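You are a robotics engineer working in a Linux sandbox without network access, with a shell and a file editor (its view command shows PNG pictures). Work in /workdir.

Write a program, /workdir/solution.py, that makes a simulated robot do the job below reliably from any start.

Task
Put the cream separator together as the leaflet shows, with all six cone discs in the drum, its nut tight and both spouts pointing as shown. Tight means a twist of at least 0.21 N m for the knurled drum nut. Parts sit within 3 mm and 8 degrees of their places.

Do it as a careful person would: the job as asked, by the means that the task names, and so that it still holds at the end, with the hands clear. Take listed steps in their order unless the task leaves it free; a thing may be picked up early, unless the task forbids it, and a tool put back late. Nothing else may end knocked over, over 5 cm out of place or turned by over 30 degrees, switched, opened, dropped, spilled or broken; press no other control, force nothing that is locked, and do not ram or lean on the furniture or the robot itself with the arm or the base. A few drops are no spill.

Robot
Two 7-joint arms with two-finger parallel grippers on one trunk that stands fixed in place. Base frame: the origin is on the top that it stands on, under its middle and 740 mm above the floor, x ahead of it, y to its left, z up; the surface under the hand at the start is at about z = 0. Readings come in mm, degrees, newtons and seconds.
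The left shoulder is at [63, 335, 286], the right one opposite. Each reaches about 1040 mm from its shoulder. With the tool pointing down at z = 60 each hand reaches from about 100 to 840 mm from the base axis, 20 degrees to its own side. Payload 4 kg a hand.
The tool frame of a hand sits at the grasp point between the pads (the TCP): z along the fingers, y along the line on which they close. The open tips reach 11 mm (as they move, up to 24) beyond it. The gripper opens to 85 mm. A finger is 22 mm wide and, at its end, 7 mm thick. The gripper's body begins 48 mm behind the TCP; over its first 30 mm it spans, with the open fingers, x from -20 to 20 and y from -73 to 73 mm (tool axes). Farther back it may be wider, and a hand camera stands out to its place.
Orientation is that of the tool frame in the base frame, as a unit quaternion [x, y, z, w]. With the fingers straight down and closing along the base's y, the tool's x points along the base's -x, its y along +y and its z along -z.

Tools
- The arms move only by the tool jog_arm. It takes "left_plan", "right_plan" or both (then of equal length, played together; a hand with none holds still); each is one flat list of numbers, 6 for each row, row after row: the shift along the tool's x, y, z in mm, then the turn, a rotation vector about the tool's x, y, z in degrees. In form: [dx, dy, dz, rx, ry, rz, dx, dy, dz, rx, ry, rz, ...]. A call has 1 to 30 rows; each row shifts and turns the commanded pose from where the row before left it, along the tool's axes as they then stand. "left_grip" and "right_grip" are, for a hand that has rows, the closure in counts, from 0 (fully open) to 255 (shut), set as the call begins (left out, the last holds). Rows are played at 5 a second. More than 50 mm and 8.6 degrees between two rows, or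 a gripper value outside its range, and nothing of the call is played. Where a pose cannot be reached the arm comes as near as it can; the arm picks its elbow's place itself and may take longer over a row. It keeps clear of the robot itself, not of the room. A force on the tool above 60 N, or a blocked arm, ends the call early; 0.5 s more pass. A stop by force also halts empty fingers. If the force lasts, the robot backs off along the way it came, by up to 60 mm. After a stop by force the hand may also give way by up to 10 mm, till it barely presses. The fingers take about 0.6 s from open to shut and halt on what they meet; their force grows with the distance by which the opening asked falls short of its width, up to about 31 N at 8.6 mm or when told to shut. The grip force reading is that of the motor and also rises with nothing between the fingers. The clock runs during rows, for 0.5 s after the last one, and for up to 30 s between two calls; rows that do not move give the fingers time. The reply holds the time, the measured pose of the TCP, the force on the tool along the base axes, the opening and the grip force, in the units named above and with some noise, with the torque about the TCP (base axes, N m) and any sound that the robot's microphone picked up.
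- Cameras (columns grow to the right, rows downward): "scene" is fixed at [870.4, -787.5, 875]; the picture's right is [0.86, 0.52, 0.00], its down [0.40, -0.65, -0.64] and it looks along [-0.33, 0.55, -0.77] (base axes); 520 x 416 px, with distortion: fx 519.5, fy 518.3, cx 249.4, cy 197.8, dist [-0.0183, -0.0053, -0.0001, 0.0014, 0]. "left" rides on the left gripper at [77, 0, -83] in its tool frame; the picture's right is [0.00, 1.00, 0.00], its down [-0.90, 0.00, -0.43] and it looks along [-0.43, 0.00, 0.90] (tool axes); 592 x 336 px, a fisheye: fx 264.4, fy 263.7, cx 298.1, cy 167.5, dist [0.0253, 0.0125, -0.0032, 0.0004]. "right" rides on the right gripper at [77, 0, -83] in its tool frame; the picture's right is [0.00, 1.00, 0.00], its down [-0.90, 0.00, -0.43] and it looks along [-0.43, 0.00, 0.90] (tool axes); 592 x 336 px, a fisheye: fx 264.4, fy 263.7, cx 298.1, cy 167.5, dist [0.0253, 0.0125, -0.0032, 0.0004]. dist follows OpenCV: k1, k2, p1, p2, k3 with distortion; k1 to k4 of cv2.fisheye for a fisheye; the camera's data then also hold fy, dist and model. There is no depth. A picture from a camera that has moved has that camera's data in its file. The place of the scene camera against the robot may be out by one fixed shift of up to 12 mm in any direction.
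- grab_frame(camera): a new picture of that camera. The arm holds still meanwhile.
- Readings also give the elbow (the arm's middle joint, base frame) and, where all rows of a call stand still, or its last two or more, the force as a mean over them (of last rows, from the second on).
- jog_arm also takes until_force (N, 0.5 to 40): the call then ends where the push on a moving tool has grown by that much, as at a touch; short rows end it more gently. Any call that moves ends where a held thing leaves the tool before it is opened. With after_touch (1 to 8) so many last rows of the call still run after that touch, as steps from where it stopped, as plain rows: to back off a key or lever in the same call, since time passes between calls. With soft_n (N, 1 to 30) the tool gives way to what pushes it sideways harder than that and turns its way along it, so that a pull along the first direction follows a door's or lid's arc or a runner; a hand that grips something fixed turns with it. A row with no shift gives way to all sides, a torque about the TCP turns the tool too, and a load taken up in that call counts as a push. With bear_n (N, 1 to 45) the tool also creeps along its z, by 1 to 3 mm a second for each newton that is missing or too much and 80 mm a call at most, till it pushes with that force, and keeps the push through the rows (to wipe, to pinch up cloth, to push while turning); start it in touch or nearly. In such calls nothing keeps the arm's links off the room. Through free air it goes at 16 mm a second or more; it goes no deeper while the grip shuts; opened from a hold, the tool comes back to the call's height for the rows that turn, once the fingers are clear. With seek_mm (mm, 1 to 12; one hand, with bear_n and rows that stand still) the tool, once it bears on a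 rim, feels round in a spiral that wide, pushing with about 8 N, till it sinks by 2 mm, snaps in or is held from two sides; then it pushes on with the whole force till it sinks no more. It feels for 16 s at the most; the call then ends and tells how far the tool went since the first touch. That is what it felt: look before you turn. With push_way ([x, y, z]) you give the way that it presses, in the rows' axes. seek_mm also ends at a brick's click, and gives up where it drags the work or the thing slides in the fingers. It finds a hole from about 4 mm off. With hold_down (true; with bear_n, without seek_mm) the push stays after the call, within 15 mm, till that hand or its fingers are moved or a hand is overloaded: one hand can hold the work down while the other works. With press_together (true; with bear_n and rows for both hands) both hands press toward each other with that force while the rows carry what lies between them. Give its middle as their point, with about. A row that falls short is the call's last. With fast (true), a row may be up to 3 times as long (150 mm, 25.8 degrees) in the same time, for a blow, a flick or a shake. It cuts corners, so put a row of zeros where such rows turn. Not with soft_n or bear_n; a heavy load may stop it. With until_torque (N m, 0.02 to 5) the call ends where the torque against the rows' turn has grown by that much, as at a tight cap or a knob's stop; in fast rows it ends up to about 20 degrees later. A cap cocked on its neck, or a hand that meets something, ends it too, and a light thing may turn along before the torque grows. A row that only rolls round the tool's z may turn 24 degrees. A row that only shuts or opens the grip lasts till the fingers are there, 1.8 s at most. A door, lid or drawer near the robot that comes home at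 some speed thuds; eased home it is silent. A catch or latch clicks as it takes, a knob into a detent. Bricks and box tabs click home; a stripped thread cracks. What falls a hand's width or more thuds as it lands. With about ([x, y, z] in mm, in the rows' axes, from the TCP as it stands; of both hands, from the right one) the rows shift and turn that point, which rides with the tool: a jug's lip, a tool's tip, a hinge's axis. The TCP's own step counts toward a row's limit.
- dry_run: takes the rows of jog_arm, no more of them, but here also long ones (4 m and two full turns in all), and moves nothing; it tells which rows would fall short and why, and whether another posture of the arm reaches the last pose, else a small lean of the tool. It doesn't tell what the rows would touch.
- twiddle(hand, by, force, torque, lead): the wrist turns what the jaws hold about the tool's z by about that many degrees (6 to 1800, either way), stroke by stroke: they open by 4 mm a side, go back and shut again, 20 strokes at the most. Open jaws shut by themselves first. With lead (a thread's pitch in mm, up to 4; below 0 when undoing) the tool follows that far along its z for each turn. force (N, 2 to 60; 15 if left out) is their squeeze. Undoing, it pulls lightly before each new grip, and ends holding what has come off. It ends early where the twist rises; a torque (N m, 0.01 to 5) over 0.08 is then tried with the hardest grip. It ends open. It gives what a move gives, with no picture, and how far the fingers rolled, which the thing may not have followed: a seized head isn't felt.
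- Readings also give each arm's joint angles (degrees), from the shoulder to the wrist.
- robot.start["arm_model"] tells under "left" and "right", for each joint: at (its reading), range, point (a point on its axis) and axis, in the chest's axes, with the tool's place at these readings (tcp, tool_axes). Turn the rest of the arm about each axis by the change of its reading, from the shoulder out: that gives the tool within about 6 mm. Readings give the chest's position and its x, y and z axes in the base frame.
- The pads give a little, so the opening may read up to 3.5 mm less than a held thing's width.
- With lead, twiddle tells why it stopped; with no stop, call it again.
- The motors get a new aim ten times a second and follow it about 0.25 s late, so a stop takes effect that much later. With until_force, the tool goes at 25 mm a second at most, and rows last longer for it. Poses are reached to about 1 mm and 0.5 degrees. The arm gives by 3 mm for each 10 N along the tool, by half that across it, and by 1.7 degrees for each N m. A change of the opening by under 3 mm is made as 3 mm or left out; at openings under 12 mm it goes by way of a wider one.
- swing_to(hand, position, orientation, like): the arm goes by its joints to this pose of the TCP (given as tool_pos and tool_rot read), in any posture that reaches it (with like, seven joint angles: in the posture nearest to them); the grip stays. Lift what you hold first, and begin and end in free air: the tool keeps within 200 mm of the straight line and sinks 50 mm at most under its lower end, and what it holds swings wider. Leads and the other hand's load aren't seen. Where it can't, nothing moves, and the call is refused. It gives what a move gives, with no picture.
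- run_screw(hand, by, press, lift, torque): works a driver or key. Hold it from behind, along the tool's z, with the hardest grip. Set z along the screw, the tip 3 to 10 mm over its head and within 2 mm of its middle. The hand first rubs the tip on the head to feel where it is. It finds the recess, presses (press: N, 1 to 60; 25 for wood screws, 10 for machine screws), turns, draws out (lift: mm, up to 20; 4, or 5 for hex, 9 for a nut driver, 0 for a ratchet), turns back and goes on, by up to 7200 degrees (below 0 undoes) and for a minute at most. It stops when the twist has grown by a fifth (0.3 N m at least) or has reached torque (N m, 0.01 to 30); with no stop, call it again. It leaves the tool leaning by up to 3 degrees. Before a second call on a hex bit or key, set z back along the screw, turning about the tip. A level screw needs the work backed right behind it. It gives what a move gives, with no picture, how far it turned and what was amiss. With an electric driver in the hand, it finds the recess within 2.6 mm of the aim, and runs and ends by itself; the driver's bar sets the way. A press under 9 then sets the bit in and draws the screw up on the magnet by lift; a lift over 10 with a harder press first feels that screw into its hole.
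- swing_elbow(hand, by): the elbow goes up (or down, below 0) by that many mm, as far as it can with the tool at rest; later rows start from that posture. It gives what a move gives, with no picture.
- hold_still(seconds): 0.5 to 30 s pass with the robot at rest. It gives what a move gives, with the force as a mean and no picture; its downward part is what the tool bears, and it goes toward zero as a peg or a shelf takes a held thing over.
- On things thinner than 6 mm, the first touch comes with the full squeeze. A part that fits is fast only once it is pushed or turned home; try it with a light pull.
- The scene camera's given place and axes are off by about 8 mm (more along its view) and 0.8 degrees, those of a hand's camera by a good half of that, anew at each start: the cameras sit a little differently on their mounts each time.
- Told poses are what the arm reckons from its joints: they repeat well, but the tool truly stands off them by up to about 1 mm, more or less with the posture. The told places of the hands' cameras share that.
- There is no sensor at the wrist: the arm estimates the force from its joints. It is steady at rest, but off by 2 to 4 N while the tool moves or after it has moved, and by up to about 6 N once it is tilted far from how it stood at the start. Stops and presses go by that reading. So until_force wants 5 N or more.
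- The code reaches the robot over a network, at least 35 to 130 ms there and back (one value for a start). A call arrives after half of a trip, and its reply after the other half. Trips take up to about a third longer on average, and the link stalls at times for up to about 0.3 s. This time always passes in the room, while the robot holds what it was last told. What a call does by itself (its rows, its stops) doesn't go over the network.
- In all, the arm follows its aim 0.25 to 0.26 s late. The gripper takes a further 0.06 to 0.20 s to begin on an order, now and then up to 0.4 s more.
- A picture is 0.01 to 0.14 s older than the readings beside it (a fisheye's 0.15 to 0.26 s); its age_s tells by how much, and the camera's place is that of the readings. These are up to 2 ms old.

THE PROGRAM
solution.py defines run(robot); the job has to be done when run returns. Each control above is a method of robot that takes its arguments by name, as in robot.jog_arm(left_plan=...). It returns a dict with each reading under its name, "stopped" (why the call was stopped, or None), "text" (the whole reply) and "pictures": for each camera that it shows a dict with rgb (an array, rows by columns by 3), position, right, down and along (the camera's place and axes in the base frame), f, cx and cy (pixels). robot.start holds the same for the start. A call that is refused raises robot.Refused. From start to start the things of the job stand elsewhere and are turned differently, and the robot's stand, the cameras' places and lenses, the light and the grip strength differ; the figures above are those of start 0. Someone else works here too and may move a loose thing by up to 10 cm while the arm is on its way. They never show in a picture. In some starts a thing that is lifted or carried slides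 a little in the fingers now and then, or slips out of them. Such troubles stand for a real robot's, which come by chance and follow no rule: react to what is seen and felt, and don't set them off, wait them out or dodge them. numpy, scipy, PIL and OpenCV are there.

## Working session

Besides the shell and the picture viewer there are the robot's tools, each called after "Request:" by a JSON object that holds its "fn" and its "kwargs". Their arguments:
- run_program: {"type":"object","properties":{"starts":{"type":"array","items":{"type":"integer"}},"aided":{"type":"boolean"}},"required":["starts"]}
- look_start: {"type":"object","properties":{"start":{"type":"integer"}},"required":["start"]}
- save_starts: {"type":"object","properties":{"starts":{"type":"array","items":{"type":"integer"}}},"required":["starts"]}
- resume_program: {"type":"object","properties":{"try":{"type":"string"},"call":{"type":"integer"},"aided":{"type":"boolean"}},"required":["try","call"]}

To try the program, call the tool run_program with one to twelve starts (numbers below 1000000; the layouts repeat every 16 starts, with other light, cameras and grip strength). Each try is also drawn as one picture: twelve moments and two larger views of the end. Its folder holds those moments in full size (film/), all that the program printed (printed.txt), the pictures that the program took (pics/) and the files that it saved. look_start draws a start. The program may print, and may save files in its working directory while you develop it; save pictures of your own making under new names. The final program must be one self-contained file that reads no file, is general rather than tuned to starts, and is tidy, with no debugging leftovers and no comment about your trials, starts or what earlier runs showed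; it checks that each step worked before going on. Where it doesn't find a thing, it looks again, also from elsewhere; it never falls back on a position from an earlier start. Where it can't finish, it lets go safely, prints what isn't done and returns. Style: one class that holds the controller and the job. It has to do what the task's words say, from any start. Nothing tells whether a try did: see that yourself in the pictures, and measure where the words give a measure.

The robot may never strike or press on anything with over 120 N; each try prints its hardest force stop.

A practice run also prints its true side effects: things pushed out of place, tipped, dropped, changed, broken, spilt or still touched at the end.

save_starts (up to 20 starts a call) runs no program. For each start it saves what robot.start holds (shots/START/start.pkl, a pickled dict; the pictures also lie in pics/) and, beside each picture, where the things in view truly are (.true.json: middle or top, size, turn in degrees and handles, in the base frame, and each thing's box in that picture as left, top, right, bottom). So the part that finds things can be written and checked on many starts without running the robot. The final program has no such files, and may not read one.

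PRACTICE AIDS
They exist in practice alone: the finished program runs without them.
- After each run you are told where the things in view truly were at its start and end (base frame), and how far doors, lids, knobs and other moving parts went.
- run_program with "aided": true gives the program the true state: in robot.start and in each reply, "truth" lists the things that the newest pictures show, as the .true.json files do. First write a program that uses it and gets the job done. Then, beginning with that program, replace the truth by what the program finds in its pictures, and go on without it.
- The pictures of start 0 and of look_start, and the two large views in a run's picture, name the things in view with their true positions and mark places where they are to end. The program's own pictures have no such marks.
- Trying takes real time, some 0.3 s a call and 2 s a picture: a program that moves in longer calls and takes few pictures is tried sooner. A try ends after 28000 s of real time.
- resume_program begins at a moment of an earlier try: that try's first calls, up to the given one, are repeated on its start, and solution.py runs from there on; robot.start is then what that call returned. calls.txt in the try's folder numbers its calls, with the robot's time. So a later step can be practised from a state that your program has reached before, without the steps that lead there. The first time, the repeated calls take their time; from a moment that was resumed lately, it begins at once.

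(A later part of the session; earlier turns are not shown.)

View /workdir/v/a.png

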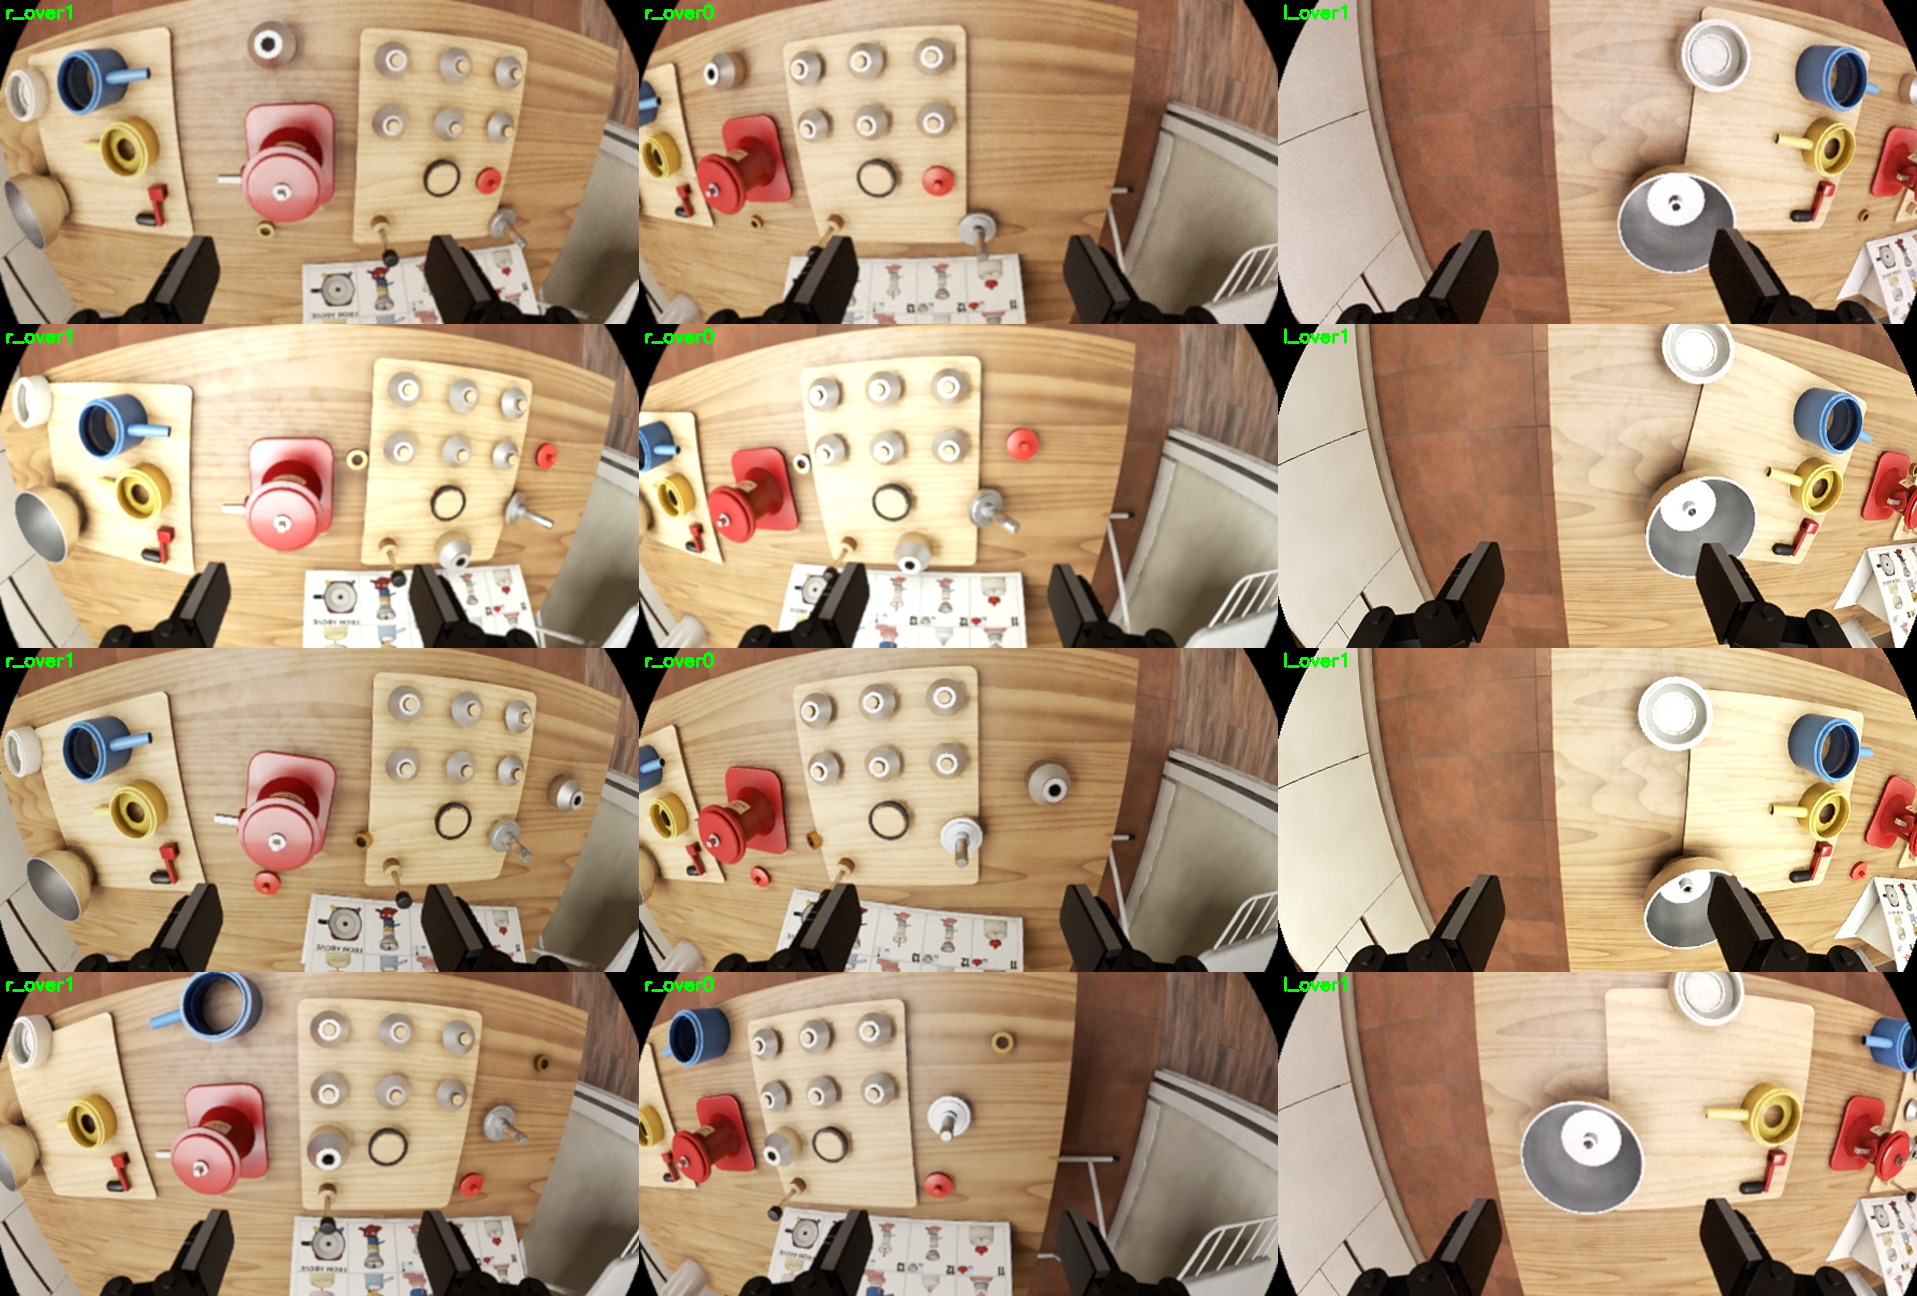

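```bash
cd /workdir; ls dev runs; wc -l dev/*.py
```

```text
dev:
base.py
cam.py
e1.py
e2.py
e3.py
e4.py
e5.py
lab.py
mont.py
offcal.py
p1_geom.py
p2_shapes.py
p3_vision.py
p4_arm.py
prof.py
x_base.py

runs:
002_start0
003_start0
004_start4
005_start4
006_start4
007_start0
007_start1
007_start11
007_start12
007_start13
007_start15
007_start2
007_start3
007_start5
007_start6
007_start7
007_start9
   78 dev/base.py
   38 dev/cam.py
   13 dev/e1.py
   11 dev/e2.py
   52 dev/e3.py
   38 dev/e4.py
   27 dev/e5.py
   20 dev/lab.py
   11 dev/mont.py
   65 dev/offcal.py
  193 dev/p1_geom.py
   56 dev/p2_shapes.py
  138 dev/p3_vision.py
   44 dev/p4_arm.py
   35 dev/prof.py
   50 dev/x_base.py
  869 total
```

```bash
cd /workdir/dev; cat p1_geom.py p2_shapes.py
```

```text
"""Assembles the cream separator from its loose parts, in the leaflet's order.

Every part is described as a few solids. The hand cameras find a part by matching the outline
of those solids to the edges in their pictures: on the table, in the hand and in its place.
Lengths are in mm, angles in degrees, poses are 4 x 4 matrices in the base frame.
"""
from types import SimpleNamespace

import cv2
import numpy as np
from scipy.spatial.transform import Rotation

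X, Y, Z = np.eye(3)


# ---------------------------------------------------------------------------------- geometry

def unit(v):
    return v / (np.linalg.norm(v, axis=-1, keepdims=True) + 1e-12)


def wrap(angle):
    return (angle + 180) % 360 - 180


def heading(angle):
    return np.array([np.cos(np.radians(angle)), np.sin(np.radians(angle)), 0.0])


def bearing(v):
    return np.degrees(np.arctan2(v[1], v[0]))


def angle_between(a, b):
    return np.degrees(np.arctan2(np.linalg.norm(np.cross(a, b)), np.dot(a, b)))


def shift(*offset):
    pose = np.eye(4)
    pose[:3, 3] = np.ravel(offset)
    return pose


def turn(vector, about=(0, 0, 0)):
    """The turn by a rotation vector about a point."""
    pose = np.eye(4)
    pose[:3, :3] = Rotation.from_rotvec(np.array(vector, float), degrees=True).as_matrix()
    pose[:3, 3] = about - pose[:3, :3] @ about
    return pose


def rotation_vector(pose):
    return Rotation.from_matrix(pose[:3, :3]).as_rotvec(degrees=True)


def swing(a, b):
    """The rotation vector of the shortest turn that takes direction a to direction b."""
    normal = np.cross(a, b)
    if np.linalg.norm(normal) < 1e-9:
        normal = np.cross(a, X if abs(a[0]) < 0.9 else Y)
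    return unit(normal) * angle_between(a, b)


def inverse(pose):
    return np.linalg.inv(pose)


def apply(pose, points):
    return np.asarray(points, float) @ pose[:3, :3].T + pose[:3, 3]


def tilt_of(pose):
    return angle_between(pose[:3, 2], Z)


def pointing_down(yaw):
    """The tool's attitude with the fingers down and the camera on the side of that bearing."""
    return turn(Z * yaw) @ turn(X * 180)


# ---------------------------------------------------------------------------------- solids

def solid(paint, profile, core=(0, 0), at=(0, 0, 0), axis=Z):
    """A closed profile of (radius, height) points, swept round an axis or round a rectangle."""
    profile, core = np.array(profile, float), np.array(core, float)
    pose = shift(at) @ turn(swing(Z, unit(np.array(axis, float))))
    radius = profile[:, 0].max()
    per_quarter = int(np.clip(radius / 2, 2, 16))
    spine, outward = [], []
    for quarter in range(4):
        corner, after = (core * np.sign(heading(90 * q + 45)[:2]) for q in (quarter, quarter + 1))
        straight = int(np.ceil(np.linalg.norm(after - corner) / 4))
        for k in range(per_quarter):
            spine.append(corner)
            outward.append(heading(90 * (quarter + k / per_quarter)))
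        for k in range(straight + bool(straight)):
            spine.append(corner + (after - corner) * k / straight)
            outward.append(heading(90 * (quarter + 1)))
    spine, outward = np.pad(spine, ((0, 0), (0, 1))), np.array(outward)

    def sweep(radius_height):
        r, z = np.array(radius_height).T[:, :, None, None]
        return r * outward + z * Z

    sides = np.roll(profile, -1, axis=0) - profile
    normals = unit(sides)[:, ::-1] * (1, -1)
    before = np.roll(normals, 1, axis=0)
    sharp = ((normals * before).sum(1) < 0.9) & (profile[:, 0] > 0)
    skin = [(start + side * (k + 0.5) / n, normal)
            for start, side, normal in zip(profile, sides, normals)
            for n in [int(np.ceil(np.linalg.norm(side) / 3.5))] for k in range(n)
            if start[0] + abs(side[0]) > 0]
    skin_points, skin_normals = np.array(skin).transpose(1, 0, 2)

    low = profile[:, 1].min() - 1
    section = np.zeros((int(4 * (np.ptp(profile[:, 1]) + 2)) + 1, int(4 * radius) + 6), np.uint8)
    cv2.fillPoly(section, [np.round((profile - (0, low)) * 4).astype(np.int32)], 1)
    section = cv2.erode(section, np.ones((5, 5), np.uint8), borderType=cv2.BORDER_REPLICATE)
    return SimpleNamespace(
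        paint=paint, pose=pose, profile=profile, core=core, low=low, section=section.astype(bool),
        middle=apply(pose, Z * (low + 1 + np.ptp(profile[:, 1]) / 2)),
        size=np.hypot(radius + np.hypot(*core), np.ptp(profile[:, 1]) / 2),
        creases=spine + sweep(profile[sharp]), along=np.cross(Z, outward),
        faces=(sweep(before[sharp]), sweep(normals[sharp])),
        skin=spine + sweep(skin_points), normals=sweep(skin_normals),
        uphill=sweep(skin_normals[:, ::-1] * (-1, 1)))


def rod(paint, radius, low, high, **where):
    return solid(paint, [(0, low), (radius, low), (radius, high), (0, high)], **where)


def block(paint, half_x, half_y, low, high, rounding=0.8, **where):
    return rod(paint, rounding, low, high, core=(half_x - rounding, half_y - rounding), **where)


def inside(piece, points):
    """Which points, in the solid's own frame, lie within it."""
    across = np.maximum(np.abs(points[..., :2]) - piece.core, 0)
    rows = np.clip((points[..., 2] - piece.low) * 4 + 0.5, 0, len(piece.section) - 1)
    columns = np.minimum(np.hypot(across[..., 0], across[..., 1]) * 4 + 0.5,
                         piece.section.shape[1] - 1)
    return piece.section[rows.astype(int), columns.astype(int)]


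def hidden(points, eye, bodies):
    """Which points lie behind one of the bodies, each a shape and its pose, seen from the eye."""
    covered = np.zeros(len(points), bool)
    rays = unit(eye - points)
    for shape, pose in bodies:
        for piece in shape:
            offset = apply(pose, piece.middle) - points
            abreast = (offset * rays).sum(1)
            half_chord = np.sqrt(np.maximum(piece.size ** 2 - (offset ** 2).sum(1) + abreast ** 2, 0))
            near = np.flatnonzero((half_chord > 0) & (abreast + half_chord > 1) & ~covered)
            if len(near):
                steps = np.linspace(np.maximum(abreast - half_chord, 1)[near],
                                    (abreast + half_chord)[near], int(piece.size) + 8).T
                march = points[near, None] + steps[..., None] * rays[near, None]
                covered[near] = inside(piece, apply(inverse(pose @ piece.pose), march)).any(1)
    return covered


def outline(shape, pose, eye, others=()):
    """Points and directions of the creases and silhouettes that the eye sees of a shape."""
    points, directions = [], []
    for piece in shape:
        frame = pose @ piece.pose
        local = apply(inverse(frame), eye)
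        sight = local - piece.creases
        facing = ((sight * piece.faces[0]).sum(2) > 0) | ((sight * piece.faces[1]).sum(2) > 0)
        found = [piece.creases[facing]]
        along = [np.broadcast_to(piece.along, piece.creases.shape)[facing]]
        side = ((local - piece.skin) * piece.normals).sum(2)
        ring, k = np.nonzero(side * np.roll(side, -1, axis=1) < 0)
        after = (k + 1) % side.shape[1]
        share = (side[ring, k] / (side[ring, k] - side[ring, after]))[:, None]
        found.append(piece.skin[ring, k] * (1 - share) + piece.skin[ring, after] * share)
        along.append(piece.uphill[ring, k])
        points.append(apply(frame, np.vstack(found)))
        directions.append(np.vstack(along) @ frame[:3, :3].T)
    points, directions = np.vstack(points), np.vstack(directions)
    seen = ~hidden(points, eye, [(shape, pose), *others])
    return points[seen], directions[seen]


def surface(piece, pose, count):
    """About so many points on a solid's surface, with their normals."""
    frame = pose @ piece.pose
    points, normals = piece.skin.reshape(-1, 3), piece.normals.reshape(-1, 3)
    chosen = np.random.default_rng(0).permutation(len(points))[:count]
    return apply(frame, points[chosen]), normals[chosen] @ frame[:3, :3].T


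# ---------------------------------------------------------------------------------- the parts

def cup(paint, height, floor):
    """The wall that both spouts and the float chamber share: a skirt below and a lip on top."""
    return solid(paint, [(40, 0), (43.5, 0), (43.5, height - 8), (39, height - 8), (39, height),
                         (35, height), (35, height - 12), (40, height - 12), *floor])


def pipe(paint, height):
    return rod(paint, 6.5, 0, 62, at=(42, 0, height), axis=(1, 0, -0.2))


SHAPES = {
    'stand': [block('red', 60, 75, 2, 10, rounding=20),
              solid('red', [(0, 10), (44, 10), (36, 24), (32, 88), (45, 90), (45, 97), (39, 97),
                            (39, 104), (0, 104)]),
              rod('metal', 10, 104, 110), block('metal', 4.5, 4.5, 110, 124),
              rod('red', 15, 28, 50, at=(0, 0, 72), axis=X),
              block('metal', 4.5, 4.5, 50, 82, at=(0, 0, 72), axis=X)],
    'crank': [block('red', 11, 11, 0, 25), block('red', 25.5, 7, 18, 25, at=(36.5, 0, 0)),
              solid('black', [(0, 25), (7, 25), (10.5, 31), (10.5, 65), (7, 69), (0, 69)],
                    at=(55, 0, 0))],
    'drum bottom': [solid('metal', [(0, 0), (15, 0), (15, 6), (29, 6), (29, 14), (23.3, 14),
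                                    (23.3, 17), (11, 17), (11, 31), (8, 31), (8, 83), (0, 83)])],
    'sealing ring': [solid('black', [(24, 0), (29, 0), (29, 4), (24, 4)])],
    'cone disc': [solid('metal', [(22, 0), (24, 0), (24, 2.5), (13, 16), (9, 16), (9, 13), (11, 13)])],
    'drum hood': [solid('metal', [(26, 0), (29, 0), (29, 26), (13.5, 45), (13.5, 49), (8.7, 49),
                                  (8.7, 44), (26, 24)])],
    'drum nut': [solid('brass', [(8.3, 0), (14.5, 0), (14.5, 12), (8.3, 12)])],
    'skim milk spout': [cup('blue', 68, []), pipe('blue', 42)],
    'cream spout': [cup('yellow', 42, [(40, 16), (17, 24), (17, 21), (40, 12)]), pipe('yellow', 18)],
    'float chamber': [cup('white', 42, [(40, 12), (27, 12), (27, 17), (23.5, 17), (23.5, 12),
                                        (0, 12), (0, 9), (40, 9)])],
    'float': [solid('red', [(0, 0), (22, 0), (22, 11), (6, 11), (6, 28), (0, 28)])],
    'milk tank': [solid('metal', [(40, 0), (43.5, 0), (43.5, 12), (66, 50), (72, 85), (69.5, 85),
                                  (63.5, 51), (39, 13), (8, 13), (8, 28), (5, 28), (5, 13), (0, 13),
                                  (0, 9), (40, 9)])],
    'tap': [rod('black', 11, 72, 90), rod('metal', 4.5, 0, 72)],
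}


def tip_reach(opening):
    """How far the fingertips stand beyond the tool's centre point at this opening."""
    return np.sqrt(57.15 ** 2 - (opening / 2 - 5) ** 2) - 32.3


PAD = block('black', 11, 3.75, -37.5, 0, rounding=0.3)
KNUCKLE = block('black', 20, 18, -70, -27)


def fingers(tool, opening, piece=PAD):
    """Both pads, or both knuckles, as bodies."""
    aside = opening / 2 + piece.core[1] + piece.profile[1, 0] + (0 if piece is PAD else 2)
    return [([piece], tool @ shift(0, side * aside, tip_reach(opening))) for side in (-1, 1)]
```

```bash
cd /workdir/dev; cat p3_vision.py p4_arm.py lab.py x_base.py mont.py
```

```text
# ---------------------------------------------------------------------------------- pictures

def project(view, points):
    local = apply(inverse(view.pose), points)
    k = view.distortion
    if view.fisheye:
        radius = np.hypot(local[..., 0], local[..., 1]) + 1e-9
        angle = np.arctan2(radius, local[..., 2])
        scale = angle * np.polyval([*k[::-1], 1], np.minimum(angle, 1.5) ** 2) / radius
    else:
        scale = 1 / np.maximum(local[..., 2], 1)
        squared = np.minimum((local[..., :2] ** 2).sum(-1) * scale ** 2, 1)
        scale = scale * np.polyval([k[4], k[1], k[0], 1], squared)
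    return local[..., :2] * scale[..., None] * view.focal + view.centre


def in_picture(view, pixels, margin=3):
    rows, columns = view.image.shape[:2]
    within = ((pixels >= margin) & (pixels < (columns - margin, rows - margin))).all(-1)
    return within & (np.linalg.norm(pixels - view.centre, axis=-1) < 290 - margin)


def sample(image, pixels):
    """The image's values at an array of pixels with two leading dimensions."""
    return cv2.remap(image, pixels.astype(np.float32), None, cv2.INTER_LINEAR,
                     borderMode=cv2.BORDER_REPLICATE)


def edge_strength(view, pixels, normals):
    """How clear an edge runs across the normals at these pixels: its contrast and 0 to 1."""
    gx, gy = (sample(gradient, pixels) for gradient in view.gradients)
    nx, ny = normals[:, None, :1], normals[:, None, 1:]
    across = np.linalg.norm(gx * nx + gy * ny, axis=2)
    excess = np.maximum(across - np.linalg.norm(gx * ny - gy * nx, axis=2), 0) ** 2
    return across, excess / (excess + 6 ** 2)


def traced(view, shape, pose, others=()):
    """The visible outline: its points, their pixels, and the outline's normals in the picture."""
    points, directions = outline(shape, pose, view.pose[:3, 3], [*others, *view.hand_bodies])
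    pixels = project(view, points)
    tangents = project(view, points + directions * 0.5) - pixels
    keep = in_picture(view, pixels)
    return points[keep], pixels[keep], unit(tangents[keep])[:, ::-1] * (1, -1)


def edges_near(view, shape, pose, reach, others=()):
    """For each outline point, the edges within reach pixels to either side of it."""
    points, pixels, normals = traced(view, shape, pose, others)
    if not len(points):
        return None
    steps = np.arange(-reach - 0.5, reach + 0.6, 0.5)
    contrast, strength = edge_strength(view, pixels[:, None] + steps[:, None] * normals[:, None],
                                       normals)
    left, middle, right = contrast[:, :-2], contrast[:, 1:-1], contrast[:, 2:]
    peak = (middle > left) & (middle >= right)
    offsets = steps[1:-1] + peak * 0.25 * (right - left) / np.maximum(2 * middle - left - right, 1e-6)
    moved = project(view, points[:, None] + 0.1 * np.eye(3)) - pixels[:, None]
    return SimpleNamespace(points=points, offsets=offsets, strength=strength[:, 1:-1] * peak,
                           slope=10 * (moved * normals[:, None]).sum(2))


def motion_rows(edges, about):
    """How each point's offset follows a small shift and a small turn about a point."""
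    return np.hstack([edges.slope, np.radians(np.cross(edges.points - about, edges.slope))])


def align(rows, edges, reach, spread, wanted):
    """The step that lays the outline on its edges, drawn toward wanted within spread."""
    offsets = np.vstack([e.offsets for e in edges])
    strength = np.vstack([e.strength for e in edges])
    prior = np.diag(1 / np.square(spread))
    step = np.zeros(rows.shape[1])
    for width in np.geomspace(max(reach / 2, 0.7), 0.7, 8):
        miss = offsets - (rows @ step)[:, None]
        weights = strength * np.exp(-0.5 * (miss / width) ** 2)
        total = weights.sum(1)
        aim = (weights * offsets).sum(1) / (total + 1e-9)
        trust = total / (total + 0.3) / (1.5 * width) ** 2
        step = np.linalg.solve((rows.T * trust) @ rows + prior, (rows.T * trust) @ aim + prior @ wanted)
    support = (strength * np.exp(-0.5 * (offsets - (rows @ step)[:, None]) ** 2 / 0.8 ** 2)).max(1)
    return step, support


def refine(views, shape, pose, spread, others=(), reaches=(5, 3, 2), anchor=None):
    """The pose that fits the views best, and the share of its outline that lies on edges.

    spread tells how far it is likely to be from the anchor: along x, y, z and about them.
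    """
    anchor = pose if anchor is None else anchor
    score = 0.0
    for reach in reaches:
        edges = [e for e in (edges_near(v, shape, pose, reach, others) for v in views) if e]
        if sum(len(e.points) for e in edges) < 15:
            return pose, 0.0
        origin = pose[:3, 3]
        wanted = np.r_[anchor[:3, 3] - origin, rotation_vector(anchor @ inverse(pose))]
        step, support = align(np.vstack([motion_rows(e, origin) for e in edges]), edges, reach,
                              spread, wanted)
        pose, score = shift(step[:3]) @ turn(step[3:], origin) @ pose, support.mean()
    return pose, score


def slide(views, shape, pose, offsets, others=()):
    """How well the outline lies on edges when it is shifted by each of the offsets."""
    total, count = np.zeros(len(offsets)), 0
    for view in views:
        points, _, normals = traced(view, shape, pose, others)
        every = max(1, len(points) // 120)
        points, normals = points[::every], normals[::every]
        if len(points):
            pixels = project(view, points[:, None] + offsets)
            total += (edge_strength(view, pixels, normals)[1] * in_picture(view, pixels)).sum(0)
            count += len(points)
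    return total / max(count, 30)


CAMERA_PITCH = 25.5
MOUNT = shift(77, 0, -83) @ turn(-Y * CAMERA_PITCH) @ turn(Z * 90)


def make_view(picture, camera_pose, tool=None, opening=85):
    image = cv2.GaussianBlur(picture['rgb'].astype(np.float32), (0, 0), 0.7)
    return SimpleNamespace(
        image=image, pose=camera_pose, tool=tool, opening=opening,
        gradients=[cv2.Sobel(image, -1, dx, 1 - dx, scale=1 / 8) for dx in (1, 0)],
        focal=np.array([picture['f'], picture['fy']]), centre=np.array([picture['cx'], picture['cy']]),
        distortion=np.array(picture['dist']), fisheye=picture['model'] == 'fisheye',
        hand_bodies=[] if tool is None else fingers(tool, opening) + fingers(tool, opening, KNUCKLE))


def told_pose(picture):
    pose = shift(picture['position'])
    axes = np.array([picture['right'], picture['down'], picture['along']]).T
    pose[:3, :3] = Rotation.from_matrix(axes).as_matrix()
    return pose


# ---------------------------------------------------------------------------------- the arms

HANDS = ('right', 'left')
SHOULDER = {'left': np.array([62, 335, 286.0]), 'right': np.array([62, -335, 286.0])}
UPPER_ARM, FOREARM, HAND = 421, 314, 310


def elbow_for(hand, tool):
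    """The highest place of the elbow for a tool pose, and the wrist's place."""
    wrist = tool[:3, 3] - HAND * tool[:3, 2]
    span = wrist - SHOULDER[hand]
    length = np.linalg.norm(span)
    along = min((length ** 2 + UPPER_ARM ** 2 - FOREARM ** 2) / (2 * length), UPPER_ARM)
    upward = unit(Z - span * span[2] / length ** 2)
    return (SHOULDER[hand] + along * span / length + np.sqrt(UPPER_ARM ** 2 - along ** 2) * upward,
            wrist)


def slack(hand, tool):
    """How far the arm stays within its limits at a tool pose, roughly in degrees."""
    elbow, wrist = elbow_for(hand, tool)
    length = np.linalg.norm(wrist - SHOULDER[hand])
    forearm = (wrist - elbow) @ tool[:3, :3]
    bend = angle_between(forearm, Z)
    return min((724 - length) / 2, (length - 290) / 2, 113 - bend, bend - 12,
               160 - abs(bearing(forearm)))


def straight_way(hand, start, goal, step):
    """Poses from start to goal, one for each row; the wrist turns the way round that it can."""
    def coordinates(tool):
        lean = swing(-Z, tool[:3, 2])
        outward = bearing(elbow_for(hand, tool)[1] - SHOULDER[hand])
        yaw = bearing((turn(-lean) @ tool)[:3, 0])
        return np.r_[tool[:3, 3], lean, outward + wrap(yaw - outward)]

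    first = coordinates(start)
    change = coordinates(goal) - first
    turning = np.linalg.norm(change[3:6]) + abs(change[6])
    count = max(1, int(np.ceil(max(np.linalg.norm(change[:3]) / step, turning / 8.2))))
    return [shift(c[:3]) @ turn(c[3:6]) @ pointing_down(c[6])
            for c in first + np.outer(np.arange(1, count + 1) / count, change)]

import pickle, glob, os, sys, numpy as np, cv2
exec(''.join(open(os.path.join(os.path.dirname(os.path.abspath(__file__)), f)).read() for f in ('p1_geom.py', 'p2_shapes.py', 'p3_vision.py')))
from prof import pack
from cam import save
def lview(f, mount=MOUNT):
    d = pickle.load(open(f, 'rb')); h = d.get('hand') or {'l': 'left', 'r': 'right'}[os.path.basename(f)[0]]
    tool = told_pose(d['pic']) @ inverse(MOUNT); tool[:3, 3] = d['read'][h + '_tool_pos']
    v = make_view(d['pic'], tool @ mount, tool, d['read'][h + '_opening']); v.rgb = d['pic']['rgb']; v.name = os.path.basename(f)[:-4]; v.truth = d.get('truth'); v.hand = h
    return v
def overlay(v, bodies, s=3, pad=15, others=(), size=None, text=''):
    px = [traced(v, sh, p, others)[1] for sh, p in bodies]; px = np.vstack(px)
    if not len(px): return np.zeros((50, 50, 3), np.uint8)
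    lo = np.maximum(px.min(0).astype(int) - pad, 0); hi = np.minimum(px.max(0).astype(int) + pad, v.rgb.shape[1::-1])
    if size: s = size / max(hi - lo)
    im = cv2.resize(v.rgb[lo[1]:hi[1], lo[0]:hi[0]], None, fx=s, fy=s, interpolation=cv2.INTER_CUBIC)
    for u in ((px - lo + 0.5) * s - 0.5): cv2.circle(im, tuple(np.round(u * 8).astype(int)), 8, (0, 255, 0), -1, cv2.LINE_AA, 3)
    cv2.putText(im, text or getattr(v, 'name', ''), (2, 12), 0, 0.45, (0, 0, 255), 1)
    return im
def at(x, y, z, yaw=0): return shift(x, y, z) @ turn(Z * yaw)
def fmt(p): return f'{p[:3,3].round(2)} tilt {tilt_of(p):.1f} yaw {bearing(p[:3,0]):.1f}'
import pickle
class Lab:
    def __init__(self, robot):
        self.robot, self.state = robot, robot.start
        self.T = {}; self.discs = []; self.note(robot.start)
    def note(s, L):
        for t in L.get('truth') or []:
            if t['name'] != 'cone disc': s.T[t['name']] = t
            elif all(np.linalg.norm(np.subtract(t['centre'], d)) > 5 for d in s.discs): s.discs.append(t['centre'])
    def tool(s, h):
        p = shift(s.state[h + '_tool_pos']); p[:3, :3] = Rotation.from_quat(s.state[h + '_tool_rot']).as_matrix(); return p
    def play(s, h, rows, opening=None, **kw):
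        for i in range(0, len(rows), 30):
            a = {h + '_plan': [float(x) for x in np.ravel(rows[i:i + 30])]}
            if opening is not None: a[h + '_grip'] = int(np.clip(round((85.3 - opening) / .3345), 0, 255))
            s.state = s.robot.jog_arm(**a, **kw)
            extra = [l for l in s.state['text'].split('\n') if not l.startswith(('left_', 'right_', 'chest', 'time', 'truth', 'hardest', 'stops so')) and 'joints allow' not in l]
            if extra: print('   !', ' | '.join(extra)[:500])
            if s.state['stopped'] or 'out of reach' in s.state['text']: return False
        return True
    def move(s, h, *goals, step=45, rest=0, **kw):
        ps = [s.tool(h)]
        for g in goals: ps += straight_way(h, ps[-1], g, step)
        rows = [np.r_[d[:3, 3], rotation_vector(d)] for d in (inverse(a) @ b for a, b in zip(ps, ps[1:]))]
        return s.play(h, rows + [np.zeros(6)] * rest, **kw)
    def travel(s, h, goal, z=200, **kw):
        a = s.tool(h)
        return s.move(h, shift(Z * max(0, z - a[2, 3])) @ a, shift(Z * max(0, z - goal[2, 3])) @ goal, goal, **kw)
    def settle(s, h, goal, tol=0.25):
        for i in range(4):
            d = inverse(s.tool(h)) @ goal
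            if np.linalg.norm(d[:3, 3]) < tol and np.linalg.norm(rotation_vector(d)) < 0.2: break
            s.move(h, goal)
    def grip(s, h, o): return s.play(h, [np.zeros(6)], o)
    def show(s, h, tag=''):
        L = s.state
        print(tag, 't', L['time'], 'pos', L[h + '_tool_pos'], 'F', L[h + '_force'], 'T', L[h + '_wrist_torque'], 'open', L[h + '_opening'], L[h + '_finger_force'], 'q', [int(x) for x in L[h + '_joint angles']], 'elb', round(L[h + '_elbow'][2] - elbow_for(h, s.tool(h))[0][2]))
    def pic(s, cam, name):
        L = s.robot.grab_frame(camera=cam); s.note(L); P = L['pictures'][cam]
        pickle.dump(dict(pic=P, hand=cam, truth=L.get('truth'), read={k: v for k, v in s.state.items() if k not in ('pictures', 'truth')}), open(name + '.pkl', 'wb'))
        return P
    def aim(s, target, dist, yaw, pitch):
        R = pointing_down(yaw) @ turn(Y * (CAMERA_PITCH - pitch)) @ MOUNT
        R[:3, 3] = np.array(target, float) - R[:3, 2] * dist
        return R @ inverse(MOUNT)
    def view(s, h, name, g, z=200):
        if min(slack(h, g), slack(h, shift(Z * max(0, z - g[2, 3])) @ g)) < 0: print('skip', name); return
        ok = s.travel(h, g, z, rest=2)
        if not ok or abs(s.state[h + '_elbow'][2] - elbow_for(h, s.tool(h))[0][2]) > 40: s.show(h, name)
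        return s.pic(h, name)
import sys
from cam import *
def mont(files, out, crop=(148,0,448,300), scale=2, cols=3):
    ims=[]
    for f in files:
        P = load(f) if f.endswith('pkl') else loadpng(f)
        im=P['rgb'][crop[1]:crop[3],crop[0]:crop[2]]
        im=cv2.resize(im,None,fx=scale,fy=scale,interpolation=cv2.INTER_CUBIC)
        cv2.putText(im,f.split('/')[-1][:-4],(5,18),0,0.6,(0,255,0),2); ims.append(im)
    while len(ims)%cols: ims.append(np.zeros_like(ims[0]))
    save(out,np.vstack([np.hstack(ims[i:i+cols]) for i in range(0,len(ims),cols)]))
```

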